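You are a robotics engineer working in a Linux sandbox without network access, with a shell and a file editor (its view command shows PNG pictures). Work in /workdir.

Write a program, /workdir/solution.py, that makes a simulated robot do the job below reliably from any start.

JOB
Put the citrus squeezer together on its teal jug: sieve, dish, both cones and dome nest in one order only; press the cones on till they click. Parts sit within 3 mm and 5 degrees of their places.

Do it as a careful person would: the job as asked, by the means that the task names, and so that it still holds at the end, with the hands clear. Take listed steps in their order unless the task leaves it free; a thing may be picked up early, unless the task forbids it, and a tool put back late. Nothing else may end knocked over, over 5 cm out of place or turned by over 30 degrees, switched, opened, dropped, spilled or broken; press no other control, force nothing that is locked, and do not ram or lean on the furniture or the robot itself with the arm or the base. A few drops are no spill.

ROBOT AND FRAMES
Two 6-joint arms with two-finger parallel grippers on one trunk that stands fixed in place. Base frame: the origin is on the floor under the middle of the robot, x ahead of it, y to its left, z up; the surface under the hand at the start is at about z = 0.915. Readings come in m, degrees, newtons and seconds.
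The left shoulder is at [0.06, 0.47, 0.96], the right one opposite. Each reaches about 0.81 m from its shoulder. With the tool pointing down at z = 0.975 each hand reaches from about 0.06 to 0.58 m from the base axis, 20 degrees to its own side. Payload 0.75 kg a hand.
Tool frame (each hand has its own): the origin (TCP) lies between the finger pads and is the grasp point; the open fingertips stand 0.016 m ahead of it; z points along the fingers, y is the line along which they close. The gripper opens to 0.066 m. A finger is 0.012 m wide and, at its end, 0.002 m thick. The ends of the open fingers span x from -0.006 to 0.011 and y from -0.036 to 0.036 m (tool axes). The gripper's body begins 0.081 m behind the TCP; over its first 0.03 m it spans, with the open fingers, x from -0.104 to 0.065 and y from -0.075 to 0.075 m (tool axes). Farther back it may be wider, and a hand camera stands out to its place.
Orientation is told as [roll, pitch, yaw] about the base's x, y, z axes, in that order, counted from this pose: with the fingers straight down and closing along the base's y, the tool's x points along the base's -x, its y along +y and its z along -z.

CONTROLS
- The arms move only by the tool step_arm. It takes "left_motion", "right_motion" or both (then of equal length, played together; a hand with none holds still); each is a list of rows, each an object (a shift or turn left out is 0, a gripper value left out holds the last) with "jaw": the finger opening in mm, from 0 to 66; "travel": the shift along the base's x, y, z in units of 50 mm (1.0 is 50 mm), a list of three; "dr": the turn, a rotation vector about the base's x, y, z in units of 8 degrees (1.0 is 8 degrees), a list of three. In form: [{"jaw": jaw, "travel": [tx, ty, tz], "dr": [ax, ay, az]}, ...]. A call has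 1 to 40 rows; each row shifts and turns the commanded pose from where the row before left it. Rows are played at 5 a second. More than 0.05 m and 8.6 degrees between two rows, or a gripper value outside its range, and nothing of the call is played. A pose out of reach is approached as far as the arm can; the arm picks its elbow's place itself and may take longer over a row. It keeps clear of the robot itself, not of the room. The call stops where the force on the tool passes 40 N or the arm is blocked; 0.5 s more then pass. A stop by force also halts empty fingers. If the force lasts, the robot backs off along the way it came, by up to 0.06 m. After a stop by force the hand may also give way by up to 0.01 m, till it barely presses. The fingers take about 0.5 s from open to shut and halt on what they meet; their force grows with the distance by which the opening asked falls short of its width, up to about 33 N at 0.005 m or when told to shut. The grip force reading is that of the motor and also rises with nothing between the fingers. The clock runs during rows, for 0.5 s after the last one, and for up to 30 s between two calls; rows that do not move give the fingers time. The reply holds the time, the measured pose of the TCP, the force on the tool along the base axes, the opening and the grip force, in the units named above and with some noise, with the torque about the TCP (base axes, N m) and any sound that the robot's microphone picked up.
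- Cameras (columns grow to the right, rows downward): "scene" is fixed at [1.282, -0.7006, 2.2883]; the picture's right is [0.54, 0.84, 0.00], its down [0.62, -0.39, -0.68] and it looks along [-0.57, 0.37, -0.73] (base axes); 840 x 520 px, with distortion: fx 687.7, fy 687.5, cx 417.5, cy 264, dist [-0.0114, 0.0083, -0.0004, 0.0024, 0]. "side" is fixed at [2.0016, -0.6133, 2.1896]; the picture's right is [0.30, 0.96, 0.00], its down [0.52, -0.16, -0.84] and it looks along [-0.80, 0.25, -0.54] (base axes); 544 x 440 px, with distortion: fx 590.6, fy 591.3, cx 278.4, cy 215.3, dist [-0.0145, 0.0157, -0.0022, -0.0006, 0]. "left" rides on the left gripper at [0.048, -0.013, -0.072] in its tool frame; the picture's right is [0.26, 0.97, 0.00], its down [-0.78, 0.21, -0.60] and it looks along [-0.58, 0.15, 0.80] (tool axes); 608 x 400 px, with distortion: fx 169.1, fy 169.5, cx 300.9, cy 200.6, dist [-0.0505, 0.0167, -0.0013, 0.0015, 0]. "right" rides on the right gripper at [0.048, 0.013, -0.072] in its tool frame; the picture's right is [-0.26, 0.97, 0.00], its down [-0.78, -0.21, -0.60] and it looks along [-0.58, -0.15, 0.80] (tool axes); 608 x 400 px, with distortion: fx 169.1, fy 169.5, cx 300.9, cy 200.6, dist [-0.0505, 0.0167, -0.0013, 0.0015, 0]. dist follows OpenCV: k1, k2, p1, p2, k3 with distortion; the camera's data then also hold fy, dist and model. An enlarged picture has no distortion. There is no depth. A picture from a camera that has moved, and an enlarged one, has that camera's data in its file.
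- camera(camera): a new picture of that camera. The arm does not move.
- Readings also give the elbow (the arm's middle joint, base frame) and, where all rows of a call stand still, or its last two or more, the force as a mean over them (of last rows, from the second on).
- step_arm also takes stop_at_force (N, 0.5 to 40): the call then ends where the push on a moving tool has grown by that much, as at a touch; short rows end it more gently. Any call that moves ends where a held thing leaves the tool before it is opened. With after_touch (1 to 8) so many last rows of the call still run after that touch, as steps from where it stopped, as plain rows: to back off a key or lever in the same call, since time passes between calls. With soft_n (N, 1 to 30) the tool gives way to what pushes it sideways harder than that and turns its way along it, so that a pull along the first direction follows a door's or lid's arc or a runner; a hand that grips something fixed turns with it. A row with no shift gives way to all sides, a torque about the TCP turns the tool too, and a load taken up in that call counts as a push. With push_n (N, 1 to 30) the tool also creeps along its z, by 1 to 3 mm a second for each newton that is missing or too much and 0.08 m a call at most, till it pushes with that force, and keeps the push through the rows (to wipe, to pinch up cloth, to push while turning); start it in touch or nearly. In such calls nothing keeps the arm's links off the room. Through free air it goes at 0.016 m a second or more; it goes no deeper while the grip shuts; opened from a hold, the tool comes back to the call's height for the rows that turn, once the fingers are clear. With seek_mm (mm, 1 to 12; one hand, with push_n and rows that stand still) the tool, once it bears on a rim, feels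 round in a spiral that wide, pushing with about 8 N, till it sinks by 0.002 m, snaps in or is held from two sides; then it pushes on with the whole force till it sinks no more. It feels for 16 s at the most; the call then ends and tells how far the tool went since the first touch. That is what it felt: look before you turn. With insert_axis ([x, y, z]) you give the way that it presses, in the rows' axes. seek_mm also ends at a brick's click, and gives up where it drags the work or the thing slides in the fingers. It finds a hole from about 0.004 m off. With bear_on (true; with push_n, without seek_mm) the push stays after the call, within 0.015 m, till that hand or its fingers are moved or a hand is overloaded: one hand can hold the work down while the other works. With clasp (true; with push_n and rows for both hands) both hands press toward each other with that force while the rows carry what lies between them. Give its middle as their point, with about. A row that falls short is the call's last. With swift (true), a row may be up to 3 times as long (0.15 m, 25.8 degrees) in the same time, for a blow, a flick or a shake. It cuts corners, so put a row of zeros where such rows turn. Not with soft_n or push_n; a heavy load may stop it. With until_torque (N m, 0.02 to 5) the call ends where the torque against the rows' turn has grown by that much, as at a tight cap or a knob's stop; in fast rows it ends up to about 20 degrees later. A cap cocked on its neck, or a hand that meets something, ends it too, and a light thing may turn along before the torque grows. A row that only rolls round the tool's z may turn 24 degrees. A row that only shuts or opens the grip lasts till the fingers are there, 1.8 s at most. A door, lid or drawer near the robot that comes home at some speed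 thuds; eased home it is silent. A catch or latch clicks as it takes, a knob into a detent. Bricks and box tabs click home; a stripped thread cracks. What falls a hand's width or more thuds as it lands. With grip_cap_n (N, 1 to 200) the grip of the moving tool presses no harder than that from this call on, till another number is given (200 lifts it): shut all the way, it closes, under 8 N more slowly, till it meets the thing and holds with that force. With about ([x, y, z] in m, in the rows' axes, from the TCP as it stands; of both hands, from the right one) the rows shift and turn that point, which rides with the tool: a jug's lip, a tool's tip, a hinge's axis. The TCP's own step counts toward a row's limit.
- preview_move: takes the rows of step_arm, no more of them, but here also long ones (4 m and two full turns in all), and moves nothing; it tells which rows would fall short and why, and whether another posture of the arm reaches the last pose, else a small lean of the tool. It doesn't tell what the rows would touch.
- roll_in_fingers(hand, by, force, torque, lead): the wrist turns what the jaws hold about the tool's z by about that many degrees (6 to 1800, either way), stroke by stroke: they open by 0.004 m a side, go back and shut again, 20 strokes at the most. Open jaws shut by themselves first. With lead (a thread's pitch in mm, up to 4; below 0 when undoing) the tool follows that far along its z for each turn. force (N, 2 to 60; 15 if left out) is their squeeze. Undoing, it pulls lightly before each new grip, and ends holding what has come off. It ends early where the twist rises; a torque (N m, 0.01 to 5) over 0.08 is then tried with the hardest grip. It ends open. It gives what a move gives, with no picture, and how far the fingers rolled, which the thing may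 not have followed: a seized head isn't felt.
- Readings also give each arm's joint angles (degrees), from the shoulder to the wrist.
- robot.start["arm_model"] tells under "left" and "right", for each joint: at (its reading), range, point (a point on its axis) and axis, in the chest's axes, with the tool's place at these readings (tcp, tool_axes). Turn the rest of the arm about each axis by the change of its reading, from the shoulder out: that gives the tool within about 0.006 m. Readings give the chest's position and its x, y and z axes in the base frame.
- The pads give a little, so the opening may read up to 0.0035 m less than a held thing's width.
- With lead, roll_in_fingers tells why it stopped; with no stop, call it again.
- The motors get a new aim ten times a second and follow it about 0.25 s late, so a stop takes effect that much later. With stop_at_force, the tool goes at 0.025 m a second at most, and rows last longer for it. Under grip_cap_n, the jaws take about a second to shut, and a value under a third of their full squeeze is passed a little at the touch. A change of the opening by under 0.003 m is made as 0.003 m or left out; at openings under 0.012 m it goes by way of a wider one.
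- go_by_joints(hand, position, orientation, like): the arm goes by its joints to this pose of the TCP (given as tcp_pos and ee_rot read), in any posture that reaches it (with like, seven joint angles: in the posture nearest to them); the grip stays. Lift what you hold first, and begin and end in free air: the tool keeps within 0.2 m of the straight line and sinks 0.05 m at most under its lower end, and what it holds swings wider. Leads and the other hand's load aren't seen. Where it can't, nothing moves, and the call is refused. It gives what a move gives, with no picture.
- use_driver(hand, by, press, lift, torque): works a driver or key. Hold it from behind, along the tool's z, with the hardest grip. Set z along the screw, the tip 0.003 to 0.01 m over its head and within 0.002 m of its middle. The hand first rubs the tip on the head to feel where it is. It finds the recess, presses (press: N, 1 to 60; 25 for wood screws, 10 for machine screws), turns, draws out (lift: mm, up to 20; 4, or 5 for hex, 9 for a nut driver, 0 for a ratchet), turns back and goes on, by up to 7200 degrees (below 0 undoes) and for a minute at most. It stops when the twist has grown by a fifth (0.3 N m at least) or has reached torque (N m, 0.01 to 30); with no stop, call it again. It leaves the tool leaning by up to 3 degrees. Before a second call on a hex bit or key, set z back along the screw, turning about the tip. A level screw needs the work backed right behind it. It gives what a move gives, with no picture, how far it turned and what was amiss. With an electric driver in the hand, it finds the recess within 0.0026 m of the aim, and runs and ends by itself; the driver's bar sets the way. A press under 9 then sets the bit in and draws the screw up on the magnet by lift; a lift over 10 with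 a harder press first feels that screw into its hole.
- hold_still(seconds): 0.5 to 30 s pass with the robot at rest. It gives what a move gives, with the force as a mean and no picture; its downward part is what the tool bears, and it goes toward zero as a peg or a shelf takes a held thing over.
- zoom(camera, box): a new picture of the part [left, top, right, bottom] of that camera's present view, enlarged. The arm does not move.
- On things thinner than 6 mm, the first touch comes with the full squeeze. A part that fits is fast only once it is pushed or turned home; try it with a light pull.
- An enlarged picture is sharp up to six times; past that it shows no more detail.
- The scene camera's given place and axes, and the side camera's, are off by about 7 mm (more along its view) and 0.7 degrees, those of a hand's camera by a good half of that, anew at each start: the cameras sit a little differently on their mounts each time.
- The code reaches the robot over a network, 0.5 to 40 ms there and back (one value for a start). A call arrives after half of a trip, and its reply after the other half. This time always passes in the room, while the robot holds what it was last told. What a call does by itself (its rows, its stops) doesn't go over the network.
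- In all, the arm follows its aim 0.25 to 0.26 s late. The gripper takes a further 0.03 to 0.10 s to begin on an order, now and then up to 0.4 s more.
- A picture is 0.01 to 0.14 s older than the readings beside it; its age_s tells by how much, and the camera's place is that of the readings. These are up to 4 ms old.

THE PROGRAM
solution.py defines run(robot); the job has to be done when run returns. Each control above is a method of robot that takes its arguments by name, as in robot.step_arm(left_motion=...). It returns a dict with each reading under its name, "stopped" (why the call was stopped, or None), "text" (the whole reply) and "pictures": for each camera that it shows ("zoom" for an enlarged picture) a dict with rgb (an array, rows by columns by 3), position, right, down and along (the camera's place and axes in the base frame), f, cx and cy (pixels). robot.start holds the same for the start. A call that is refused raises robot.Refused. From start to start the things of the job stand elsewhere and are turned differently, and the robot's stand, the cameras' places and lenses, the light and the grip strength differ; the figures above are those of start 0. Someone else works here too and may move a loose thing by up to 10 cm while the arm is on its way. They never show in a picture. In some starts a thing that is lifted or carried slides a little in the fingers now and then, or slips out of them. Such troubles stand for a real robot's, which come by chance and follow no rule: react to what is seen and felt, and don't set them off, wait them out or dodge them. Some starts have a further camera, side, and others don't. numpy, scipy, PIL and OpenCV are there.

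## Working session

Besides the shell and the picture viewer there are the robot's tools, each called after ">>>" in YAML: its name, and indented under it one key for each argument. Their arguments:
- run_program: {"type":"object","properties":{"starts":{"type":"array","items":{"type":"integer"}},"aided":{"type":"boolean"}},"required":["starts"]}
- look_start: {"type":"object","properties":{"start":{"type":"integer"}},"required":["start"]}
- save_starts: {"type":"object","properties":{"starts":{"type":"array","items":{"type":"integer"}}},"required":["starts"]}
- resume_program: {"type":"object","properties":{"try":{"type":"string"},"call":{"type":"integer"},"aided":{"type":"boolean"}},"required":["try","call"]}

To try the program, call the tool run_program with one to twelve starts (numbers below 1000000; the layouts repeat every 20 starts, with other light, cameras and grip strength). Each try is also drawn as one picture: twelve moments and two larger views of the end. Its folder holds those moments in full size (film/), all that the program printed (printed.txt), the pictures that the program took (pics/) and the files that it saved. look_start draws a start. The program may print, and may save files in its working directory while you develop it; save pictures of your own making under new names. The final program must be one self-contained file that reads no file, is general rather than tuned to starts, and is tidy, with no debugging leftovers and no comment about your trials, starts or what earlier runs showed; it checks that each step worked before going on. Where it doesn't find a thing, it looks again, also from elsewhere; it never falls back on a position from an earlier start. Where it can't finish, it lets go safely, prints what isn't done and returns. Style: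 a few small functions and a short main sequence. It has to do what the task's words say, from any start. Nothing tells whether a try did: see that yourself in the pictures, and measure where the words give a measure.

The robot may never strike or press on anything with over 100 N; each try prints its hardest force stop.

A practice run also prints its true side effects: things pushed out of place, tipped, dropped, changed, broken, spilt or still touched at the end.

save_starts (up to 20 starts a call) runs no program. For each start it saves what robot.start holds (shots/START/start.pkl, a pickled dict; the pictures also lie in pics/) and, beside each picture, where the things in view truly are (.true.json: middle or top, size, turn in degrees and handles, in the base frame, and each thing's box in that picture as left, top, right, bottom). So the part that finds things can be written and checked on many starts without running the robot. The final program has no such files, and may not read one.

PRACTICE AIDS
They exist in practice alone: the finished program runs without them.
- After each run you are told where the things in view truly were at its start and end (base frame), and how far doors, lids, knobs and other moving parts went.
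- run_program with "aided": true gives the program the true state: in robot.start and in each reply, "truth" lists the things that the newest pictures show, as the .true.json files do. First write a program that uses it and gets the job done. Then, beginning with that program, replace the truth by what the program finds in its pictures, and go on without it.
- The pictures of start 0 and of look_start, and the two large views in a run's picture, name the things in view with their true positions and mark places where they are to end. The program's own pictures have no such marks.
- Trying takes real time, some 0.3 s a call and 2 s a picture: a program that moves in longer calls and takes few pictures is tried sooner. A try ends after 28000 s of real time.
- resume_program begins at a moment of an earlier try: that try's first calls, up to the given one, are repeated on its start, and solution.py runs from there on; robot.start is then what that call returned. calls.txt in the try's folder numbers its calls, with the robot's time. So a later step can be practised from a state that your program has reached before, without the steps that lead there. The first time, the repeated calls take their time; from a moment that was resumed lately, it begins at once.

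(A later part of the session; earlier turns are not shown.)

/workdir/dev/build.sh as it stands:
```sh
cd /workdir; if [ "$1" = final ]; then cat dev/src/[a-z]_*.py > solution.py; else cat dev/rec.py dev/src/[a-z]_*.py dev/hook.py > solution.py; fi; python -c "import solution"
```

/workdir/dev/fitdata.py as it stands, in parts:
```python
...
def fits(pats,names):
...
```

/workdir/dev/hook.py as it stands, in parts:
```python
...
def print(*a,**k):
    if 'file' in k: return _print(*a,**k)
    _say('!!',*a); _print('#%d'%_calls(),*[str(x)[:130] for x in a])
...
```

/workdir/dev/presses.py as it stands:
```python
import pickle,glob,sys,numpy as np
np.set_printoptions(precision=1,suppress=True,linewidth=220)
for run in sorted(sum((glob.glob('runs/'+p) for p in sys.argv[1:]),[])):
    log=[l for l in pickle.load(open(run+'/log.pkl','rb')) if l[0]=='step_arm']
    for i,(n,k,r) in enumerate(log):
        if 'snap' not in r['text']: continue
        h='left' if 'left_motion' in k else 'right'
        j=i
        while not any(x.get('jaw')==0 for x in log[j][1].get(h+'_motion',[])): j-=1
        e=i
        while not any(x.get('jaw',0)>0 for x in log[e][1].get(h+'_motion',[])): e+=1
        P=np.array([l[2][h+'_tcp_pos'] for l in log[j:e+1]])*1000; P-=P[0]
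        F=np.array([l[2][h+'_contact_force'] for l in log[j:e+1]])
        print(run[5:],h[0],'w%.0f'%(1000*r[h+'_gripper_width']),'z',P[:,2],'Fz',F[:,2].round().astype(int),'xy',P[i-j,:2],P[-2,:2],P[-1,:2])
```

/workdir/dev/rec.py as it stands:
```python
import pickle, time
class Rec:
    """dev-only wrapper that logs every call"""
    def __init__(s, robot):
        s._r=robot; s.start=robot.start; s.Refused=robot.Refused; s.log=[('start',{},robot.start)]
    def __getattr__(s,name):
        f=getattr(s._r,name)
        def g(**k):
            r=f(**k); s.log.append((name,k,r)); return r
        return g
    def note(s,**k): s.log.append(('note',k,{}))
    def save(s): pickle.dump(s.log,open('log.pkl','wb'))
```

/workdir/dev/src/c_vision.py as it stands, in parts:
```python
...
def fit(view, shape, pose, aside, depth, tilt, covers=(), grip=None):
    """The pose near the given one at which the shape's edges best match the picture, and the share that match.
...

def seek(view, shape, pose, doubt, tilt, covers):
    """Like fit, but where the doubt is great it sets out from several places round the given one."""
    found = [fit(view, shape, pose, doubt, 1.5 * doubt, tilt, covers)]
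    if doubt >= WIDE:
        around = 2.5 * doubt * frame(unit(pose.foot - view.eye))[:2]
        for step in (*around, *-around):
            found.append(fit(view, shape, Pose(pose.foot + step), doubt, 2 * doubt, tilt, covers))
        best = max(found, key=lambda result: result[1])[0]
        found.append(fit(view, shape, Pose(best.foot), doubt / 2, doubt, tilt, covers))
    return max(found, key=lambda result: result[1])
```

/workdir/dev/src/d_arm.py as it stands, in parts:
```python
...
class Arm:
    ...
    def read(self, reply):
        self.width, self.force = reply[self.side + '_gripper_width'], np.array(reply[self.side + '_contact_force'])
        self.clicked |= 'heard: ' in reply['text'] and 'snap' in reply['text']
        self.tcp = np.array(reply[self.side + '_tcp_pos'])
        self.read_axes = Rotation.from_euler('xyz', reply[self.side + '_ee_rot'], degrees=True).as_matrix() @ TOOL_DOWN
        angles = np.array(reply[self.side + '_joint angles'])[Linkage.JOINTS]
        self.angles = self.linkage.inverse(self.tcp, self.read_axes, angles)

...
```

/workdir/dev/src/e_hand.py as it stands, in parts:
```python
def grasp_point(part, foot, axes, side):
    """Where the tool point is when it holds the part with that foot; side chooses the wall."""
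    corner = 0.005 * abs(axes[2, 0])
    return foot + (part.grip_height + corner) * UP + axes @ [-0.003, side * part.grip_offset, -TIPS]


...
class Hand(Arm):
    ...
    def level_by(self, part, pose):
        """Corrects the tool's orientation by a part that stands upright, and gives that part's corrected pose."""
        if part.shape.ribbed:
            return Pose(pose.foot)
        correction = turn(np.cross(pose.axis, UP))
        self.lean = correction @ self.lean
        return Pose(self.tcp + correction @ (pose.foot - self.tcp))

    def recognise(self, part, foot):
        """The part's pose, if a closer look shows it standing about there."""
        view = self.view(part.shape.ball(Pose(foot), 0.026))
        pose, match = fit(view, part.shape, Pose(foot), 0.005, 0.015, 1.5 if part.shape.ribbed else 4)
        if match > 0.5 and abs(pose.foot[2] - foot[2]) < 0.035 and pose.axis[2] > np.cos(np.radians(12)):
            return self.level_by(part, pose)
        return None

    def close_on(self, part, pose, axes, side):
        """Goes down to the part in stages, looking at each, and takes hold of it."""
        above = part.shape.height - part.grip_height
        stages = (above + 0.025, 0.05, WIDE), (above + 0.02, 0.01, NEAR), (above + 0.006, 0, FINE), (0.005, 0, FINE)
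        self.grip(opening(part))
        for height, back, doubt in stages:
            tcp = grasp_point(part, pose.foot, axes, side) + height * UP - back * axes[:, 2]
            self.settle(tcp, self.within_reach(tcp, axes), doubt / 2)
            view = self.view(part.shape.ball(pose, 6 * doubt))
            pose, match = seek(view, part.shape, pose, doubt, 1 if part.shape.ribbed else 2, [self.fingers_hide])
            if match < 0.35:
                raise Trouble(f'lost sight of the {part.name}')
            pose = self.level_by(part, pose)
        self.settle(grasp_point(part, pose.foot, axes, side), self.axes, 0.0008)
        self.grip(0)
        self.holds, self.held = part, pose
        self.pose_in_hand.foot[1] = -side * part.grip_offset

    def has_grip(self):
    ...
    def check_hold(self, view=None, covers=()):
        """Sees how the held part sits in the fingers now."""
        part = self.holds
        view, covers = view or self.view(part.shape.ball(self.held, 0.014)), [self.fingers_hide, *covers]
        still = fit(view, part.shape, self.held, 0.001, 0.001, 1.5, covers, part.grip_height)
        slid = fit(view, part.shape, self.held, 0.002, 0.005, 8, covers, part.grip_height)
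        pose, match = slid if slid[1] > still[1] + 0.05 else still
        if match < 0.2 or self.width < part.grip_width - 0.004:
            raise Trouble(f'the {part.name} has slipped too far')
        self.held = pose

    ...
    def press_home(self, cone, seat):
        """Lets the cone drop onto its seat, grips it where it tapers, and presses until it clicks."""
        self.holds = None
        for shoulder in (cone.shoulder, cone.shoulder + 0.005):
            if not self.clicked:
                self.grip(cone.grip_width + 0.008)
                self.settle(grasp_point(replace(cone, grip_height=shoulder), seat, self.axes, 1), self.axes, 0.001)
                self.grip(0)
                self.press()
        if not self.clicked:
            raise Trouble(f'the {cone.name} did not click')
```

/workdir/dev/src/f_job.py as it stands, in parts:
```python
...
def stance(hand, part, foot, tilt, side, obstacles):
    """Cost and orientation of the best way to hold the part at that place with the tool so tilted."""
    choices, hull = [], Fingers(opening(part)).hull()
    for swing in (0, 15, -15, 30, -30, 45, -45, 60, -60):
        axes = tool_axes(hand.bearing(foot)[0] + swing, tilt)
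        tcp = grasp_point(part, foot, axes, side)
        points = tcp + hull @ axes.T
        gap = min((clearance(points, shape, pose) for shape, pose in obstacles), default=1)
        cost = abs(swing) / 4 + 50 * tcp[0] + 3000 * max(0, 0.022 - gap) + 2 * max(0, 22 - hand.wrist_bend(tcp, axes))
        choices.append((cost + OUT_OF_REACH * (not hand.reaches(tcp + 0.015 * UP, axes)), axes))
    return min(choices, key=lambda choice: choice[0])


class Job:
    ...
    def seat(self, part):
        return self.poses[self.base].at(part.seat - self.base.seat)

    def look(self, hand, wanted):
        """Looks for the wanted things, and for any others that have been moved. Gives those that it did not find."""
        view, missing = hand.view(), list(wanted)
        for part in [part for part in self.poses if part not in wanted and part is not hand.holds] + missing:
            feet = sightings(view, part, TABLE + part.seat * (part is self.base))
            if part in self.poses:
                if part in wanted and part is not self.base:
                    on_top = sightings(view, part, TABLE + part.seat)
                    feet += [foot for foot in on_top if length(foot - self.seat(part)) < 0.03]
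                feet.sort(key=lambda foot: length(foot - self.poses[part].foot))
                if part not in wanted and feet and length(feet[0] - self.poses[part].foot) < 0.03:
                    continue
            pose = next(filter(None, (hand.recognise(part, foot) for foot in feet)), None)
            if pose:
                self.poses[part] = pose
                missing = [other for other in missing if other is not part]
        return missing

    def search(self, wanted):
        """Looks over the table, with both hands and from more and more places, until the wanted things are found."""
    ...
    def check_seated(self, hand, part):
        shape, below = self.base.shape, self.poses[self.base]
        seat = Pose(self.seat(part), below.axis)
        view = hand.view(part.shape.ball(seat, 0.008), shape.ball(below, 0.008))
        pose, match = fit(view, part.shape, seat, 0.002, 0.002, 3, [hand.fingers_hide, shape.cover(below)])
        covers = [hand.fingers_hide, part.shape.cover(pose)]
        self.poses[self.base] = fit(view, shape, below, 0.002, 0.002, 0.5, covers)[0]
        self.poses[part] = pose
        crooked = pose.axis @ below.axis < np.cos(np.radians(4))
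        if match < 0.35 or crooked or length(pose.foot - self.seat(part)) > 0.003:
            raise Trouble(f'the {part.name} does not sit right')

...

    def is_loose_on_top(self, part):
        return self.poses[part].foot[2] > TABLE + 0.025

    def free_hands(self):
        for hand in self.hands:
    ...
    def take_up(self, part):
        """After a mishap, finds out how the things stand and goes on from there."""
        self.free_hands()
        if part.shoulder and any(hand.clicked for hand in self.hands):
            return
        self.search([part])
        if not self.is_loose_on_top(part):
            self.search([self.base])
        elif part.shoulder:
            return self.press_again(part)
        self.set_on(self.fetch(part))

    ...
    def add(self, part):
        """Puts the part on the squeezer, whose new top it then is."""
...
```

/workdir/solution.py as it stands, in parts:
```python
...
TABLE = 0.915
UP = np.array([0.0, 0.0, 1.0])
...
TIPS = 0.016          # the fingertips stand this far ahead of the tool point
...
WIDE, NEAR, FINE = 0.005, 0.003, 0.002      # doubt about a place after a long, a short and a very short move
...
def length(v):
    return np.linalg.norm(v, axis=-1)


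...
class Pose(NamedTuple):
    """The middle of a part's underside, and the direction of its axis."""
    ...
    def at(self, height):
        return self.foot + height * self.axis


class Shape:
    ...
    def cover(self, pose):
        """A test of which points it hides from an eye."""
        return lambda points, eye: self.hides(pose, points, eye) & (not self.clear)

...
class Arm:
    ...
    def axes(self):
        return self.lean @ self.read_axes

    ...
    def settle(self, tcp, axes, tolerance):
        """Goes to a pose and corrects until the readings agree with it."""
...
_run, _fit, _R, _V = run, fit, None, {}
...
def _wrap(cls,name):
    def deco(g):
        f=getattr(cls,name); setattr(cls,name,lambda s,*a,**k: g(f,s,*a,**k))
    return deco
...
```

```bash
cd /workdir && grep -h "seated dish" runs/030_*/fits.txt | cut -c1-120; echo; grep -n -A32 "FAULT" runs/030_start103/fits.txt | cut -c1-130; echo; grep -A22 "FAULT" runs/030_start119/fits.txt | cut -c1-130; python dev/presses.py '030_*' | cut -c1-90
```

```text
#121   seated dish [0.1 0.1 0.8] [-0.3 -0.4] true [0.  0.  0.5] [0, 0]
#205   seated dish [ 0.  -0.1  0.3] [-0.1 -0.1] true [ 0.   0.  -5.5] [0, 0]
#310   seated dish [-0.3  0.9  2.2] [-0.4 -0.3] true [  0.    1.  -13.5] [0, 0]
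#124   seated dish [-0.1 -0.   0.1] [ 0.1 -0.1] true [0.  0.  0.5] [0, 0]
#195   seated dish [-4.4 -2.3  3.5] [10.3  5.5] true [-2.  -1.  -1.5] [12, 0]
#120   seated dish [-0.5  0.1 -0.3] [ 2.  -0.1] true [0.  0.  0.5] [0, 0]
#194   seated dish [-0.8 -3.3  4.2] [1.3 7.6] true [ 0.  -2.  -1.5] [8, 0]
#251   seated dish [-0.1 -0.4  1.6] [-0.7  0.6] true [ 0.  -1.  -5.5] [0, 0]
#381   seated dish [ 3.  -3.3  4.4] [-7.   7.6] true [ 1.  -1.  -9.5] [10, 0]
#139   seated dish [-0.5 -0.2  0.2] [0.9 0.1] true [-1.   0.   0.5] [0, 0]
#226   seated dish [0.9 1.6 0.6] [-0.4 -0.3] true [ 1.   0.  -5.5] [0, 0]
#296   seated dish [ 1.2 -5.1  5.3] [-3.5 12.2] true [ 0.  -2.  -9.5] [13, 0]
#140   seated dish [-0.3  0.6  0. ] [ 0.4 -1.3] true [-1.   0.   0.5] [0, 0]
#221   seated dish [0.3 0.  0.8] [-0.2 -0.1] true [ 1.   0.  -5.5] [0, 0]
#311   seated dish [-4.2 -0.4  7.3] [ 6.9 -0.7] true [-2.   0.  -9.5] [8, 0]
#388   seated dish [ 0.  -0.1  0.5] [-0.3 -0.3] true [  0.    0.  -13.5] [0, 0]
#145   seated dish [-0.4  0.9  1.3] [-0.   0.1] true [0.  1.  0.5] [0, 0]
#229   seated dish [-0.4  0.1 -1.2] [2.4 0.5] true [ 2.   3.  -1.5] [13, 0]

122:#192 !! FAULT cocked lime cone
123-[74 call 195] dish+lime 0.82 [ 380.2 -204.2  980.2] [-4.8  1.4  4.3] [10.9  4.9] 2
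124-[74 call 195] sieve 0.91 [ 384.5 -201.7  962.7] [-0.5  3.7  0.8] [ 0.5 -0.6] 2
125-#195   seated dish [-4.4 -2.3  3.5] [10.3  5.5] true [-2.  -1.  -1.5] [12, 0]
126-#195 !! With the dish: the dish does not sit right.
127-[76 call 201] lemon cone 0.04 [ 649.  -161.6  914.6] [ 1.   0.4 -0.4] [0. 0.] 15
128-[78 call 204] sieve 0.21 [566.8 -42.6 971.9] [-19.2   9.4  17.9] [ 1.  -4.2] 15
129-[80 call 208] sieve 0.17 [456.8 -92.5 929.2] [ 14.8  15.5 -24.8] [ 0.2 -1. ] 15
130-[81 call 209] sieve 0.23 [ 576.5 -164.8  956.4] [4.5 3.2 2.4] [-1.8 -3.5] 15
131-[82 call 210] dish+lime 0.84 [ 380.6 -201.5  976.1] [-7.4 -5.5  8.1] [10.6  5.1] 15
132-#210 pick dish right (np.float64(54.98250500776848), 20, 1)
133-[84 call 213] lemon cone 0.54 [ 549.  -144.4  940.8] [-9.  -2.4 25.8] [-1.1 -2.5] 15
134-[85 call 214] dome 0.71 [416.  -74.2 928.4] [ 6.  -2.2 13.4] [-10.   -5.2] 15
135-[86 call 215] dish+lime 0.09 [ 440.7 -175.7  925. ] [ 6.7  0.3 10. ] [-2.6 -0.3] 15
136-#215 !! With the dish: the dish is not where it was.
137-[88 call 219] lemon cone 0.07 [ 643.7 -162.1  913.9] [-4.3 -2.1 -1.1] [-0.1  0. ] 15
138-[90 call 222] lemon cone 0.56 [ 509.8 -171.3  910.4] [  7.8 -23.3  -4.6] [-0.   0.4] 15
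139-[91 call 223] sieve 0.23 [573.1 -56.6 958.6] [-8.9 -2.6  4.6] [ 0.4 -2.6] 15
140-[93 call 227] sieve 0.22 [ 582.  -160.6  952.1] [ 8.   5.4 -1.9] [-2.2 -2.4] 15
141-[94 call 228] dish+lime 0.84 [ 382.3 -201.7  975.9] [-7.7 -5.7  7.9] [10.   5.2] 15
142-#228 pick dish right (np.float64(55.3578880850569), 20, 1)
143-[96 call 231] lemon cone 0.54 [ 549.1 -144.3  939.9] [-8.9 -2.3 24.9] [-1.2 -2.5] 15
144-[97 call 232] dome 0.70 [416.1 -74.1 927.9] [ 6.1 -2.1 12.9] [-10.   -5.2] 15
145-[98 call 233] dish+lime 0.10 [ 439.4 -175.7  928.5] [ 7.4  0.3 13.5] [-3.8 -0.3] 15
146-#233 !! With the dish: the dish is not where it was.
147-[100 call 237] lemon cone 0.07 [ 644.2 -162.1  914.2] [-3.8 -2.1 -0.8] [-0.1 -0. ] 15
148-[102 call 240] lemon cone 0.51 [ 510.  -171.8  909.9] [  6.  -23.8  -5.1] [0.1 0.5] 15
149-[103 call 241] sieve 0.20 [567.4 -41.2 972.1] [-20.6  10.8  18.1] [ 1.2 -4.2] 15
150-[105 call 245] sieve 0.24 [ 568.1 -169.2  964.7] [-5.9 -3.2 10.7] [1.1 0.5] 15
151-[106 call 246] dish+lime 0.85 [ 382.1 -201.8  975.8] [-7.9 -5.8  7.8] [10.1  5.3] 15
152-#246 pick dish right (np.float64(55.85345581707446), 20, 1)
153-[108 call 249] lemon cone 0.53 [ 548.7 -144.5  940.6] [-9.3 -2.5 25.6] [-1.2 -2.3] 15
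154-[109 call 250] dome 0.70 [415.7 -74.3 928.2] [ 5.7 -2.3 13.2] [-10.   -5.2] 15

#226 !! FAULT cocked lime cone
[78 call 229] dish+lime 0.36 [410.  -17.1 970. ] [1.9 0.4 0.6] [ 1.8 -0.8] 2
[78 call 229] sieve 0.76 [410.5 -16.9 957.3] [2.3 0.3 1.9] [-0.6 -1.2] 2
#229   seated dish [-0.4  0.1 -1.2] [2.4 0.5] true [ 2.   3.  -1.5] [13, 0]
#229 pick lemon cone left (np.float64(46.068297108718355), 25, 1)
[80 call 234] lemon cone 0.82 [422.4 141.9 914.4] [ 2.4  1.9 -0.6] [-1.3 -0.2] 15
[81 call 238] lemon cone 0.68 [420.6 141.1 913.4] [-1.7 -0.8 -1. ] [-0.6  0.2] 7.5
[82 call 241] lemon cone 0.71 [420.7 141.2 913.1] [ 0.   0.1 -0.3] [-1.   0.7] 4.5
[83 call 243] lemon cone 0.69 [421.  140.8 912.3] [ 0.3 -0.4 -0.8] [-1.4  1.5] 3
[84 call 246] lemon cone 0.66 [420.6 141.3 913.2] [-0.4  0.5  0.9] [ 0.5 -0.1] 3
[85 call 251] lemon cone 0.53 [419.5 141.4 941.8] [-0.4  0.3  0.2] [ 0.9 -0.1] 1
[85 call 251] lemon cone 0.52 [419.4 141.4 941.6] [-0.5  0.3  0. ] [ 1.5 -0.5] 5
#251  picked 0.0446 [ 6.6 -0.1 21.3] [26.3  1. ]
[87 call 255] dish+lime 0.78 [413.8 -16.  970.3] [-2.2  6.   2.3] [ -6.9 -11.2] 15
[89 call 259] dish+lime 0.78 [415.  -14.9 970. ] [3.  3.1 2. ] [ -6.8 -11.2] 15
#259 !! With the lemon cone: the jug is not where it was.
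[90 call 261] lemon cone 0.39 [ 360.5 -119.  1130.2] [ 0.4 -0.6 -0.1] [-19.   38.1] 1
[90 call 261] lemon cone 0.39 [ 360.2 -119.3 1130. ] [ 0.  -0.8 -0.3] [-17.3  38.6] 5
[92 call 275] lemon cone 0.89 [ 373.3 -131.8  911.2] [-0.7  6.2 -3.8] [0.1 0.3] 15
[95 call 280] dish+lime 0.79 [417.5 -19.7 971. ] [ 1.5 10.3  3. ] [ -7.  -11.1] 15
[97 call 284] dish+lime 0.52 [404.1 -17.5 973.4] [ 0.1 -7.5  5.4] [ -5.8 -11.6] 15
[99 call 287] lemon cone 0.09 [639.7 100.6 932.7] [-8.3 -1.4 17.7] [-0.3  0.3] 15
[100 call 288] dome 0.14 [385.4 -57.6 909.8] [-4.6  0.4 -5.2] [-0.1  2.5] 15
030_start101 r w27 z [ 0.  -1.6 -1.7 -1.9 -1.9 -3.  -2.7  9.9 10.8  5.7  5.5  7.6  8.1] Fz
030_start101 l w40 z [ 0.  -0.3 -0.5 -0.4 -0.5 -0.5 -0.6 -1.8 -1.1  8.8  8.7  7.4  8.7  8.
030_start103 r w24 z [ 0.  -0.7 -0.8 -0.8 -0.9 -1.7 -1.4  4.1  7.7  9.3  8.2  7.8] Fz [ 6 
030_start107 l w27 z [ 0.  -1.5 -1.6 -1.7 -1.8 -1.9 -2.  -2.9 -2.7  6.1  7.4  8.2] Fz [ 0 
030_start107 l w38 z [ 0.  -0.1 -0.3 -0.4 -0.4 -0.8 -0.9 -1.7 -1.5  6.8  9.1  9.9  8.9  7.
030_start112 r w26 z [ 0.   0.4  0.3  0.3  0.1 -1.  -0.6 14.  14.2] Fz [ 1 12 10  8 15 20 
030_start112 l w40 z [ 0.  -1.  -1.2 -1.3 -1.3 -1.5 -1.6 -2.1 -1.9  7.3  8.1  7.2  7.3] Fz
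030_start116 r w27 z [ 0.  -0.1 -0.3 -0.4 -0.6 -0.9 -1.6 -1.1  7.8  8.9 13.3] Fz [-1  3 10
030_start116 r w40 z [ 0.  -0.2 -0.3 -0.4 -0.5 -0.7 -1.6 -1.2  4.4  4.9  9.4 10.8  5.9 10.
030_start119 r w27 z [ 0.  -0.5 -0.4 -0.5 -0.7 -0.8 -1.5 -1.5  6.9  8.1  9.1  9.2] Fz [-2 
```

```bash
cd /workdir && sed -n '/FAULT cocked lemon/,/sieve was not found/p' runs/030_start112/fits.txt | cut -c1-125 | awk '!/ 0\.[0-3][0-9] \[/' | head -50; echo; sed -n '/slide lime/,/pick lemon/p' runs/030_start112/fits.txt | grep '^#' | cut -c1-150; python - <<'EOF'
import re,glob
m={}
for f in glob.glob('/workdir/runs/02[15]_*/fits.txt')+glob.glob('/workdir/runs/030_*/fits.txt'):
    L=open(f).read().split('\n')
    for i,l in enumerate(L):
        if 'seated' in l and l.rstrip().endswith('[0, 0]'):
            a,b=[re.search(r'\] (\D+) ([\d.]+) ',L[i-k]).groups() for k in(2,1)]
            m.setdefault((a[0],b[0]),[]).append((float(a[1]),float(b[1])))
for k,v in m.items(): print(k,len(v),'top',sorted(x[0] for x in v)[:4],'below',sorted(x[1] for x in v)[:4])
EOF
```

```text
#293 !! FAULT cocked lemon cone
[100 call 296] dish+lemon 0.79 [334.2  90.9 973.3] [ 2.1 -5.   4.3] [-3.3 11.8] 2
[100 call 296] sieve 0.83 [332.9  96.1 954. ] [ 0.9  0.1 -1. ] [ 0.2 -0.4] 2
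#296   seated dish [ 1.2 -5.1  5.3] [-3.5 12.2] true [ 0.  -2.  -9.5] [13, 0]
#296 !! With the dish: the dish does not sit right.
[102 call 300] dish+lemon 0.82 [339.4  92.7 970.5] [ 1.4 -5.3  2.5] [-3.7 11.5] 15
[111 call 312] dish+lemon 0.87 [331.6  97.1 974.4] [  1.6 -10.9   6.4] [-3.5 11.9] 15
[116 call 318] dish+lemon 0.83 [331.4  94.9 973.5] [ 1.4 -9.1  5.5] [-3.3 12.1] 15
[117 call 319] dish+lemon 0.42 [330.6 105.3 948.2] [  8.6 -52.7  33.2] [-2.   1.9] 15
[122 call 326] dish+lemon 0.78 [343.5  97.2 966.4] [-0.5  5.2 -1.6] [-3.6 11. ] 15
[124 call 329] dome 0.64 [482.1 256.1 907.5] [ 6.1 10.1 -7.5] [  3.4 -11.3] 15
[139 call 350] dish+lemon 0.54 [340.9 101.4 948.9] [-11.1  41.4  33.9] [ 0.2 -1.7] 15
#372 !! With the dish: the sieve was not found.

#173 !! slide lime cone [ 0.3  1.8 -2.6] 2 deg
#175   gauge lime cone [ -9.1 -27.9  96.3] axes [-0.3 -0. ] [0.1 0.3] true [-10. -29.  97.] [2, 0] [ 4.8  8.5 -1.3]
#178   gauge lime cone [-1.7  0.9 39.6] axes [0.3 0. ] [0.3 0.2] true [-2.  0. 40.] [1, 0] [ 4.9 10.5  4.7]
#187   gauge lime cone [-0.5 -0.7 22.1] axes [0.9 1.4] [0.2 0.1] true [ 0. -1. 23.] [1, 0] [ 2.8  5.4 -0.2]
#190   gauge lime cone [-0.6 -0.6 25.1] axes [1.4 2. ] [0.2 0.1] true [ 0. -1. 26.] [1, 0] [ 5.3 12.2  4.5]
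#194   gauge lime cone [-0.5 -0.3 24.8] axes [0.2 1. ] [0.2 0.1] true [-1. -1. 26.] [3, 0] [-0.6 -2.3 -2.5]
#199   gauge lime cone [-0.3 -0.4 16.9] axes [0.4 1.1] [0.2 0.2] true [ 0.  0. 18.] [2, 0] [ 7.2 13.7  3.1]
#207   gauge lime cone [0.1 0.3 2.9] axes [0.2 0.4] [0.2 0.2] true [ 0. -1.  4.] [3, 0] [ 6.  14.7  4.1]
#222   press True w 0.0262 F [1, 12, 10, 8, 15, 20, 0] |F|max 21 moved [ 0.4  0.  -1. ]
#223 !! With the lime cone: stopped in row 1 (right hand): the held thing left the tool; the commanded pose is now the measured one.
#226   seated dish [0.9 1.6 0.6] [-0.4 -0.3] true [ 1.   0.  -5.5] [0, 0]
#226 pick lemon cone left (np.float64(37.33883547335067), 20, 1)
('sieve', 'jug') 30 top [0.75, 0.76, 0.76, 0.76] below [0.7, 0.7, 0.71, 0.73]
('dish', 'sieve') 30 top [0.73, 0.74, 0.74, 0.75] below [0.77, 0.77, 0.78, 0.78]
('dome', 'dish+lemon') 26 top [0.49, 0.56, 0.57, 0.57] below [0.45, 0.47, 0.47, 0.48]
('dish+lime', 'sieve') 4 top [0.77, 0.8, 0.83, 0.83] below [0.0, 0.8, 0.87, 0.94]
('dish+lemon', 'sieve') 2 top [0.81, 0.83] below [0.76, 0.94]
```

```bash
cd /workdir && python - <<'EOF'
def sub(path, old, new):
    s = open(path).read()
    assert s.count(old) == 1, (path, old, s.count(old))
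    open(path, 'w').write(s.replace(old, new))
c,e,f='dev/src/c_vision.py','dev/src/e_hand.py','dev/src/f_job.py'
sub(c, '''def seek(view, shape, pose, doubt, tilt, covers):
''', '''def likelier(usual, unusual):
    """Of two fits, the unusual one only if it matches clearly better."""
    return unusual if unusual[1] > usual[1] + 0.05 else usual


def seek(view, shape, pose, doubt, tilt, covers):
''')
sub(e, '''def grasp_point(part, foot, axes, side):
    """Where the tool point is when it holds the part with that foot; side chooses the wall."""
    corner = 0.005 * abs(axes[2, 0])
    return foot + (part.grip_height + corner) * UP + axes @ [-0.003, side * part.grip_offset, -TIPS]
''', '''def grasp_point(part, pose, axes, side):
    """Where the tool point is when it holds the part in that pose; side chooses the wall."""
    wall = side * part.grip_offset * np.cross(pose.axis, np.cross(axes[:, 1], pose.axis))
    corner = 0.005 * abs(axes[2, 0])
    return pose.at(part.grip_height) + wall + corner * UP + axes @ [-0.003, 0, -TIPS]


def on_table(foot):
    return foot[2] < TABLE + 0.025
''')
sub(e, '''    def recognise(self, part, foot):
        """The part's pose, if a closer look shows it standing about there."""
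''', '''    def recognise(self, part, foot, upright):
        """The part's pose, if a closer look shows it standing about there, upright or else a little askew."""
''')
sub(e, '''        if match > 0.5 and abs(pose.foot[2] - foot[2]) < 0.035 and pose.axis[2] > np.cos(np.radians(12)):
            return self.level_by(part, pose)
''', '''        leaning = pose.axis[2] < np.cos(np.radians(12 if upright else 22))
        if match > 0.5 and abs(pose.foot[2] - foot[2]) < 0.035 and not leaning:
            return self.level_by(part, pose) if upright else pose
''')
sub(e, '''        above = part.shape.height - part.grip_height
''', '''        above, upright = part.shape.height - part.grip_height, on_table(pose.foot)
''')
sub(e, '''            tcp = grasp_point(part, pose.foot, axes, side) + height * UP - back * axes[:, 2]
''', '''            tcp = grasp_point(part, pose, axes, side) + height * UP - back * axes[:, 2]
''')
sub(e, '''            pose = self.level_by(part, pose)
        self.settle(grasp_point(part, pose.foot, axes, side), self.axes, 0.0008)
''', '''            if upright:
                pose = self.level_by(part, pose)
        self.settle(grasp_point(part, pose, axes, side), self.axes, 0.0008)
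''')
sub(e, '''        self.pose_in_hand.foot[1] = -side * part.grip_offset
''', '''        self.pose_in_hand.foot[1] -= self.pose_in_hand.at(part.grip_height)[1] + side * part.grip_offset
''')
sub(e, '''        pose, match = slid if slid[1] > still[1] + 0.05 else still
''', '''        pose, match = likelier(still, slid)
''')
sub(e, '''                self.settle(grasp_point(replace(cone, grip_height=shoulder), seat, self.axes, 1), self.axes, 0.001)
''', '''                tcp = grasp_point(replace(cone, grip_height=shoulder), Pose(seat), self.axes, 1)
                self.settle(tcp, self.axes, 0.001)
''')
sub(f, '''        tcp = grasp_point(part, foot, axes, side)
''', '''        tcp = grasp_point(part, Pose(foot), axes, side)
''')
sub(f, '''if length(foot - self.seat(part)) < 0.03]
''', '''if length(foot - self.seat(part)) < 0.04]
''')
sub(f, '''            pose = next(filter(None, (hand.recognise(part, foot) for foot in feet)), None)
''', '''            found = (hand.recognise(part, foot, part is self.base or on_table(foot)) for foot in feet)
            pose = next(filter(None, found), None)
''')
sub(f, '''        pose, match = fit(view, part.shape, seat, 0.002, 0.002, 3, [hand.fingers_hide, shape.cover(below)])
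        covers = [hand.fingers_hide, part.shape.cover(pose)]
        self.poses[self.base] = fit(view, shape, below, 0.002, 0.002, 0.5, covers)[0]
''', '''        covers = [hand.fingers_hide, shape.cover(below)]
        flush = fit(view, part.shape, seat, FINE, FINE, 3, covers)
        cocked = fit(view, part.shape, Pose(seat.at(0.004), seat.axis), NEAR, NEAR, 9, covers)
        pose, match = likelier(flush, cocked)
        covers = [hand.fingers_hide, part.shape.cover(pose)]
        self.poses[self.base] = fit(view, shape, below, FINE, FINE, 0.5, covers)[0]
''')
sub(f, '''        if match < 0.35 or crooked or''', '''        if match < 0.4 or crooked or''')
sub(f, '''    def is_loose_on_top(self, part):
        return self.poses[part].foot[2] > TABLE + 0.025

''', '')
sub(f, '''        if not self.is_loose_on_top(part):
''', '''        if on_table(self.poses[part].foot):
''')
EOF
cat > dev/faultC.py <<'EOF'

_cocked=set()
def _cock(h,part):
    rng=np.random.default_rng(int(abs(_R.start['right_tcp_pos'][0])*1e4)+len(part.name)+int(part.seat*1000))
    if part.name not in _cocked and rng.random()<0.6:
        a=rng.uniform(0,6.3); p=h.tcp.copy()
        h.settle(p+0.0095*UP,h.axes,0.001); h.settle(p+0.0095*UP+0.0035*np.array([np.cos(a),np.sin(a),0]),h.axes,0.001)
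        print('FAULT cocked',part.name)
    _cocked.add(part.name)
@_wrap(Hand,'press_home')
def _(f,h,cone,seat):
    f(h,cone,seat); _cock(h,cone)
@_wrap(Job,'sink')
def _(f,job,h):
    f(job,h)
    if not h.holds.shoulder: _cock(h,h.holds)
EOF
sh dev/build.sh && cat dev/faultC.py >> solution.py && python -c "import solution"
```

```text
(no output)
```

>>> run_program:
  starts: [119,103,107,112,104,110]
  aided: true

```text
start 119: the program ran to its end; ended at 372 s after 428 calls; force stops 0; side effects: none; picture: runs/031_start119/film.png
truly, at the start (base frame, m): teal squeezer jug middle [0.409, -0.028, 0.938], turned 122.0 degrees; white pulp sieve middle [0.435, -0.166, 0.925], turned -94.0 degrees; orange pip dish middle [0.51, 0.052, 0.929], turned 86.0 degrees; clear dome middle [0.304, -0.028, 0.946], turned -78.0 degrees; green lime cone middle [0.495, -0.288, 0.932], turned -16.0 degrees; yellow lemon cone middle [0.419, 0.14, 0.94], turned 71.0 degrees; measuring cup middle [0.661, 0.578, 0.958], turned 68.0 degrees; shot glass middle [0.66, 0.371, 0.953], turned -70.0 degrees; lemon middle [0.671, -0.12, 0.98], turned -48.0 degrees
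truly, at the end (base frame, m): teal squeezer jug middle [0.41, -0.028, 0.938], turned 122.0 degrees; white pulp sieve middle [0.411, -0.027, 0.964], turned -94.0 degrees; orange pip dish middle [0.41, -0.028, 0.982], turned 73.0 degrees; clear dome middle [0.411, -0.027, 1.013], turned -85.0 degrees; green lime cone middle [0.41, -0.028, 0.991], turned 14.0 degrees; yellow lemon cone middle [0.41, -0.028, 0.999], turned 59.0 degrees; lemon flesh middle [0.633, -0.548, 0.958], slid to 0.0 (shut 0.0, open 0.02); lemon half middle [0.633, -0.548, 0.94], turned -90.0 degrees; measuring cup middle [0.661, 0.578, 0.958], turned 68.0 degrees; shot glass middle [0.66, 0.371, 0.953], turned -70.0 degrees; lemon plate middle [0.65, -0.595, 0.925], turned -90.0 degrees
truly, parts that move: lemon flesh slides from 0 (shut) to 20 (open) mm: 0 at the start, 0 to 0 on the way, 0 at the end
#305 FAULT cocked lemon cone
#308 With the dish: the dish does not sit right.

start 103: the program ran to its end; ended at 426 s after 477 calls; force stops 0; side effects: none; picture: runs/031_start103/film.png
truly, at the start (base frame, m): teal squeezer jug middle [0.39, -0.21, 0.938], turned 22.0 degrees; white pulp sieve middle [0.36, -0.396, 0.925], turned 149.0 degrees; orange pip dish middle [0.532, 0.017, 0.929], turned 150.0 degrees; clear dome middle [0.381, -0.1, 0.946], turned 174.0 degrees; green lime cone middle [0.425, -0.018, 0.932], turned 1.0 degrees; yellow lemon cone middle [0.514, -0.169, 0.94], turned 113.0 degrees; measuring cup middle [0.661, 0.378, 0.958], turned 68.0 degrees; lemon middle [0.671, -0.32, 0.98], turned -48.0 degrees; juicer reamer middle [0.667, -0.127, 0.978], turned -100.0 degrees
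truly, at the end (base frame, m): teal squeezer jug middle [0.389, -0.21, 0.938], turned 22.0 degrees; white pulp sieve middle [0.389, -0.211, 0.964], turned 167.0 degrees; orange pip dish middle [0.389, -0.211, 0.982], turned 130.0 degrees; clear dome middle [0.389, -0.21, 1.013], turned -152.0 degrees; green lime cone middle [0.389, -0.211, 0.991], turned 39.0 degrees; yellow lemon cone middle [0.389, -0.211, 0.999], turned 57.0 degrees; measuring cup middle [0.661, 0.378, 0.958], turned 68.0 degrees; lemon middle [0.695, -0.43, 0.978], turned -80.0 degrees; lemon middle [0.671, -0.32, 0.98], turned -48.0 degrees; lemon middle [0.678, -0.377, 0.955], turned -73.0 degrees; lemon bowl middle [0.682, -0.376, 0.957], turned -77.0 degrees
#83 FAULT cocked sieve
#144 FAULT cocked dish
#221 FAULT cocked lime cone
#224 With the dish: the dish does not sit right.
#359 FAULT cocked lemon cone
#362 With the dish: the dish does not sit right.

start 107: the program ran to its end; ended at 469 s after 525 calls; force stops 0; side effects: none; picture: runs/031_start107/film.png
truly, at the start (base frame, m): teal squeezer jug middle [0.358, 0.189, 0.938], turned 153.0 degrees; white pulp sieve middle [0.369, -0.078, 0.925], turned -18.0 degrees; orange pip dish middle [0.571, 0.224, 0.929], turned -65.0 degrees; clear dome middle [0.4, 0.054, 0.946], turned -28.0 degrees; green lime cone middle [0.487, 0.109, 0.932], turned 164.0 degrees; yellow lemon cone middle [0.482, -0.058, 0.94], turned 113.0 degrees; shot glass middle [0.71, 0.421, 0.953], turned -70.0 degrees; shot glass middle [0.715, 0.35, 0.953], turned -70.0 degrees; lemon flesh middle [0.683, -0.498, 0.958], slid to 0.0 (shut 0.0, open 0.02); lemon half middle [0.683, -0.498, 0.94], turned -90.0 degrees
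truly, at the end (base frame, m): teal squeezer jug middle [0.358, 0.191, 0.938], turned 156.0 degrees; white pulp sieve middle [0.358, 0.191, 0.964], turned 12.0 degrees; orange pip dish middle [0.357, 0.191, 0.982], turned -85.0 degrees; clear dome middle [0.357, 0.191, 1.013], turned -62.0 degrees; green lime cone middle [0.357, 0.191, 0.991], turned -139.0 degrees; yellow lemon cone middle [0.357, 0.191, 0.999], turned 80.0 degrees; lemon flesh middle [0.683, -0.498, 0.958], slid to 0.0 (shut 0.0, open 0.02); lemon half middle [0.683, -0.498, 0.94], turned -90.0 degrees
truly, parts that move: lemon flesh slides from 0 (shut) to 20 (open) mm: 0 at the start, 0 to 0 on the way, 0 at the end
#30 With the sieve: lost sight of the sieve.
#57 slide sieve [-1.6  3.4  1.8] 3 deg
#84 FAULT cocked sieve
#135 FAULT cocked dish
#138 With the dish: the dish does not sit right.
#161 slide dish [-0.1 -0.   1.6] 5 deg
#184 With the dish: the dish does not sit right.
#407 With the lemon cone: stopped in row 1 (left hand): the held thing left the tool; the commanded pose is now the measured one.
#460 FAULT cocked dome
#463 With the dome: the dome does not sit right.
#486 slide dome [-0.7  0.9  0.7] 5 deg

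start 112: the program ran to its end; ended at 382 s after 467 calls; force stops 0; side effects: none; picture: runs/031_start112/film.png
truly, at the start (base frame, m): teal squeezer jug middle [0.332, 0.098, 0.938], turned 108.0 degrees; white pulp sieve middle [0.494, -0.152, 0.925], turned 83.0 degrees; orange pip dish middle [0.441, -0.003, 0.929], turned 52.0 degrees; clear dome middle [0.494, 0.211, 0.946], turned -100.0 degrees; green lime cone middle [0.415, -0.148, 0.932], turned -147.0 degrees; yellow lemon cone middle [0.424, 0.313, 0.94], turned 77.0 degrees; juicer reamer middle [0.667, 0.173, 0.978], turned -100.0 degrees; lemon middle [0.671, -0.02, 0.98], turned -48.0 degrees; juicer bowl middle [0.666, 0.173, 0.938], turned -100.0 degrees
truly, at the end (base frame, m): teal squeezer jug middle [0.332, 0.099, 0.938], turned 107.0 degrees; white pulp sieve middle [0.331, 0.1, 0.964], turned 124.0 degrees; orange pip dish middle [0.331, 0.099, 0.982], turned 68.0 degrees; clear dome middle [0.331, 0.1, 1.013], turned -124.0 degrees; green lime cone middle [0.331, 0.099, 0.991], turned -130.0 degrees; yellow lemon cone middle [0.331, 0.099, 0.999], turned 50.0 degrees; lemon flesh middle [0.633, -0.448, 0.958], slid to 0.0 (shut 0.0, open 0.02); lemon half middle [0.633, -0.448, 0.94], turned -90.0 degrees; shot glass middle [0.66, 0.471, 0.953], turned -70.0 degrees; lemon plate middle [0.65, -0.495, 0.925], turned -90.0 degrees; shot glass middle [0.665, 0.4, 0.953], turned -70.0 degrees
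truly, parts that move: lemon flesh slides from 0 (shut) to 20 (open) mm: 0 at the start, 0 to 0 on the way, 0 at the end
#82 FAULT cocked sieve
#212 FAULT cocked lime cone
#215 With the dish: the dish does not sit right.
#396 FAULT cocked dome
#399 With the dome: the dome does not sit right.
#433 slide dome [ 0.1 -0.1 -0.5] 9 deg

start 104: the program ran to its end; ended at 699 s after 740 calls; force stops 0; side effects: none; picture: runs/031_start104/film.png
truly, at the start (base frame, m): teal squeezer jug middle [0.451, -0.214, 0.938], turned -117.0 degrees; white pulp sieve middle [0.519, -0.05, 0.925], turned -62.0 degrees; orange pip dish middle [0.407, 0.192, 0.929], turned 1.0 degrees; clear dome middle [0.511, 0.242, 0.946], turned 50.0 degrees; green lime cone middle [0.407, -0.105, 0.932], turned -16.0 degrees; yellow lemon cone middle [0.414, -0.03, 0.94], turned 141.0 degrees; shot glass middle [0.71, 0.421, 0.953], turned -70.0 degrees; measuring cup middle [0.711, 0.628, 0.958], turned 68.0 degrees; shot glass middle [0.715, 0.35, 0.953], turned -70.0 degrees
truly, at the end (base frame, m): teal squeezer jug middle [0.449, -0.213, 0.938], turned -119.0 degrees; white pulp sieve middle [0.449, -0.213, 0.964], turned -65.0 degrees; orange pip dish middle [0.449, -0.212, 0.982], turned -11.0 degrees; clear dome middle [0.449, -0.212, 1.013], turned -3.0 degrees; green lime cone middle [0.449, -0.212, 0.991], turned -13.0 degrees; yellow lemon cone middle [0.449, -0.212, 0.999], turned 116.0 degrees; lemon flesh middle [0.683, -0.498, 0.958], slid to 0.0 (shut 0.0, open 0.02); lemon half middle [0.683, -0.498, 0.94], turned -90.0 degrees
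truly, parts that move: lemon flesh slides from 0 (shut) to 20 (open) mm: 0 at the start, 0 to 0 on the way, 0 at the end
#31 With the sieve: lost sight of the sieve.
#96 FAULT cocked sieve
#99 With the sieve: the sieve does not sit right.
#259 FAULT cocked dish
#262 With the dish: the dish does not sit right.
#291 slide dish [-0.9 -0.   1. ] 8 deg
#382 FAULT cocked lime cone
#385 With the dish: the dish does not sit right.
#498 FAULT cocked lemon cone
#501 With the dish: the dish does not sit right.
#589 slide dome [ 1.1 -0.8 -7.4] 0 deg
#665 FAULT cocked dome
#668 With the dome: the dome does not sit right.
#708 slide dome [0. 0. 1.] 7 deg

start 110: the program ran to its end; ended at 383 s after 452 calls; force stops 0; side effects: none; picture: runs/031_start110/film.png
truly, at the start (base frame, m): teal squeezer jug middle [0.369, -0.155, 0.938], turned -75.0 degrees; white pulp sieve middle [0.486, -0.226, 0.925], turned 161.0 degrees; orange pip dish middle [0.465, 0.103, 0.929], turned 149.0 degrees; clear dome middle [0.331, 0.001, 0.946], turned -69.0 degrees; green lime cone middle [0.464, -0.112, 0.932], turned 165.0 degrees; yellow lemon cone middle [0.518, -0.023, 0.94], turned -22.0 degrees; lemon middle [0.671, -0.22, 0.98], turned -48.0 degrees; lemon middle [0.678, -0.277, 0.955], turned -73.0 degrees; juicer reamer middle [0.667, -0.027, 0.978], turned -100.0 degrees; lemon bowl middle [0.682, -0.276, 0.957], turned -77.0 degrees; juicer bowl middle [0.666, -0.027, 0.938], turned -100.0 degrees; lemon middle [0.695, -0.33, 0.978], turned -80.0 degrees; shot glass middle [0.665, 0.2, 0.953], turned -70.0 degrees
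truly, at the end (base frame, m): teal squeezer jug middle [0.37, -0.156, 0.938], turned -76.0 degrees; white pulp sieve middle [0.369, -0.157, 0.964], turned 177.0 degrees; orange pip dish middle [0.369, -0.157, 0.982], turned 105.0 degrees; clear dome middle [0.369, -0.157, 1.013], turned -67.0 degrees; green lime cone middle [0.369, -0.157, 0.991], turned 109.0 degrees; yellow lemon cone middle [0.369, -0.157, 0.999], turned -21.0 degrees; measuring cup middle [0.661, 0.478, 0.958], turned 68.0 degrees; lemon flesh middle [0.633, -0.648, 0.958], slid to 0.0 (shut 0.0, open 0.02); lemon half middle [0.633, -0.648, 0.94], turned -90.0 degrees
truly, parts that move: lemon flesh slides from 0 (shut) to 20 (open) mm: 0 at the start, 0 to 0 on the way, 0 at the end
#229 FAULT cocked lime cone
#363 FAULT cocked dome
#366 With the dome: the dome does not sit right.
#417 slide dome [-0.4 -0.2 -0.2] 7 deg
```

```bash
cd /workdir && grep -h "seated" runs/031_*/fits.txt | awk '{$1="";print}' | sed 's/true \[[^]]*\]//' | sort | cut -c9-70 | paste - - ; sed -n '/^#135/,/^#190/p' runs/031_start107/fits.txt | grep '^#' | cut -c1-140; grep -B3 -A1 '^#407' runs/031_start107/fits.txt | cut -c1-140
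```

```text
dish [ 0. -0.1 0.8] [-0.5 -0.3]  [0, 0]	dish [ 0. -0.7 2.1] [-2.1 0.3]  [0, 0]
dish [ 0.2 -0. 0.5] [-0.3 -0.5]  [0, 0]	dish [ 0.2 -2.1 0.2] [-0.2 0.2]  [0, 0]
dish [ 0.3 -0.1 0.6] [-0.2 -0.2]  [0, 0]	dish [ 0.6 -4.4 5. ] [-2.1 10.2]  [10, 0]
dish [-0. 0. 1.2] [-0.8 0.6]  [0, 0]	dish [-0.1 -0. -2.3] [ 1.7 -1.4]  [0, 0]
dish [-0.1 -0. 1. ] [-0.4 -0.2]  [0, 0]	dish [-0.1 -0.2 -0.2] [0.5 1.1]  [0, 0]
dish [-0.2 -0.1 0.8] [-0.2 -0.1]  [0, 0]	dish [-0.3 -0.1 2. ] [ 0.1 -0. ]  [0, 0]
dish [-0.4 -0.1 3. ] [-0.7 0.4]  [0, 0]	dish [-0.4 -0.8 0.7] [1. 0.9]  [0, 0]
dish [-0.5 -0.1 1.1] [ 0.6 -0.1]  [0, 0]	dish [-0.6 -0.6 0.1] [0.1 1.1]  [0, 0]
dish [-0.8 0.2 1.4] [ 0.9 -0.2]  [0, 0]	dish [-0.8 4.4 4.7] [ 0.7 -8.8]  [9, 0]
dish [-2.2 2.4 4.5] [ 4.6 -5.8]  [7, 0]	dish [-2.7 2.3 3.5] [ 6.4 -5.7]  [9, 0]
dish [-3.1 2.5 4.2] [ 6.5 -5.8]  [9, 0]	dish [0. 0.6 2.4] [-2.1 -0.6]  [0, 0]
dish [0.3 1. 0.2] [-0.4 -0.4]  [0, 0]	dish [0.4 0.5 0.1] [-0.7 -0.5]  [0, 0]
dish [3. 2.7 5.1] [-7.6 -6.6]  [10, 0]	dish [3.9 1.4 4.2] [-8.2 -3.4]  [9, 0]
dish [4.8 2.5 4.4] [-11. -6.4]  [13, 0]	dome [ 0. -0.7 0.1] [-0.3 0.2]  [0, 0]
dome [ 0.3 -0.1 0. ] [0. 0.8]  [0, 0]	dome [ 1.6 -4.4 4.4] [-3.3 10. ]  [11, 0]
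dome [-0.2 0.6 0.1] [-0.7 -0.1]  [0, 0]	dome [-0.4 0. 0.1] [-1.1 -0.7]  [0, 0]
dome [-0.5 0.2 0.2] [-0.5 -0.3]  [0, 0]	dome [-0.5 4.7 4.4] [ 0.8 -11.3]  [12, 0]
dome [-3.5 -3. 4.4] [8.1 6.8]  [11, 0]	dome [-4.2 1.2 4.3] [10. -3.]  [11, 0]
dome [0.5 0.7 0.2] [-0.1 -0.2]  [0, 0]	sieve [ 0. -0.2 0.6] [-0.4 -0.2]  [0, 0]
sieve [-0.1 -0.1 0.7] [-0. -0.5]  [0, 0]	sieve [-0.1 -0.1 0.8] [-0.6 0.5]  [0, 0]
sieve [-0.2 0.3 -0.1] [ 0.5 -0.7]  [0, 0]	sieve [-0.3 -0. 0.7] [ 0. -0.]  [0, 0]
sieve [-0.5 -0.4 -1.1] [ 0.8 -0.1]  [0, 0]	sieve [3.3 2.9 4. ] [-7.3 -6.6]  [10, 0]
#135 !! FAULT cocked dish
#138   seated dish [ 0.6 -4.4  5. ] [-2.1 10.2] true [ 1.  -2.   4.5] [10, 0]
#138 !! With the dish: the dish does not sit right.
#144 pick dish left (np.float64(82.13272170439912), 20, 1)
#161 !! slide dish [-0.1 -0.   1.6] 5 deg
#161  picked 0.0086 [ 5.2 -0.2 25.6] [12.  1.]
#169   gauge dish [-12.5   7.9  90.3] axes [0.5 0.3] [-0.3 -0.5] true [-12.    8.   92.5] [1, 0] [ 0.8 -0.9 -7.3]
#171   gauge dish [ 1.9  1.1 30.3] axes [-0.3  0.1] [-0.1 -0.4] true [ 2.   1.  30.5] [0, 0] [-0.1 -0.3  5.2]
#173   gauge dish [-0.2  0.2 12.4] axes [-0.2 -0.1] [ 0.1 -0.2] true [ 0.   0.  10.5] [0, 0] [1.6 0.2 4.5]
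#178   gauge dish [-0.1 -0.2  2.3] axes [-0.6  0.3] [ 0.3 -0.3] true [ 1.  -1.   1.5] [0, 0] [ 5.6 -5.4  3.6]
#181   gauge dish [-0.3 -0.2  1.7] axes [-0.5  0.1] [ 0.2 -0.5] true [ 1.  -1.   0.5] [0, 0] [ 5.7 -6.7  6.5]
#184   seated dish [-0.4 -0.1  3. ] [-0.7  0.4] true [0.  0.  0.5] [0, 0]
#184 !! With the dish: the dish does not sit right.
#190 pick dish left (np.float64(87.78709613415117), 20, 1)
[137 call 391] dish+lime 0.76 [359.1 193.1 969.8] [ 0.3 -0.   0.1] [-0.2  0.2] 3
#391   gauge lemon cone [-0.4 -0.5 10.8] axes [-0.7  0.8] [-0.2  0.2] true [-1.  0. 11.] [1, 0] [ 4.  -4.2  4. ]
#405   press True w 0.0387 F [5, 11, 14, 14, 18, 22, 22, 25, 10] |F|max 25 moved [-0.1  0.1 -1.7]
#407 !! With the lemon cone: stopped in row 1 (left hand): the held thing left the tool; the commanded pose is now the measured one.
[138 call 410] dish+lemon 0.81 [359.2 191.  970.1] [ 0.2 -2.1  0.2] [-0.5  0.3] 2
```

```bash
cd /workdir && sed -i 's/or length(pose.foot - self.seat(part)) > 0.003:/or length(pose.foot - self.seat(part)) > 0.004:/' dev/src/f_job.py && grep -n "0.004:" dev/src/f_job.py && sh dev/build.sh
```

```text
212:        if match < 0.4 or crooked or length(pose.foot - self.seat(part)) > 0.004:
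```

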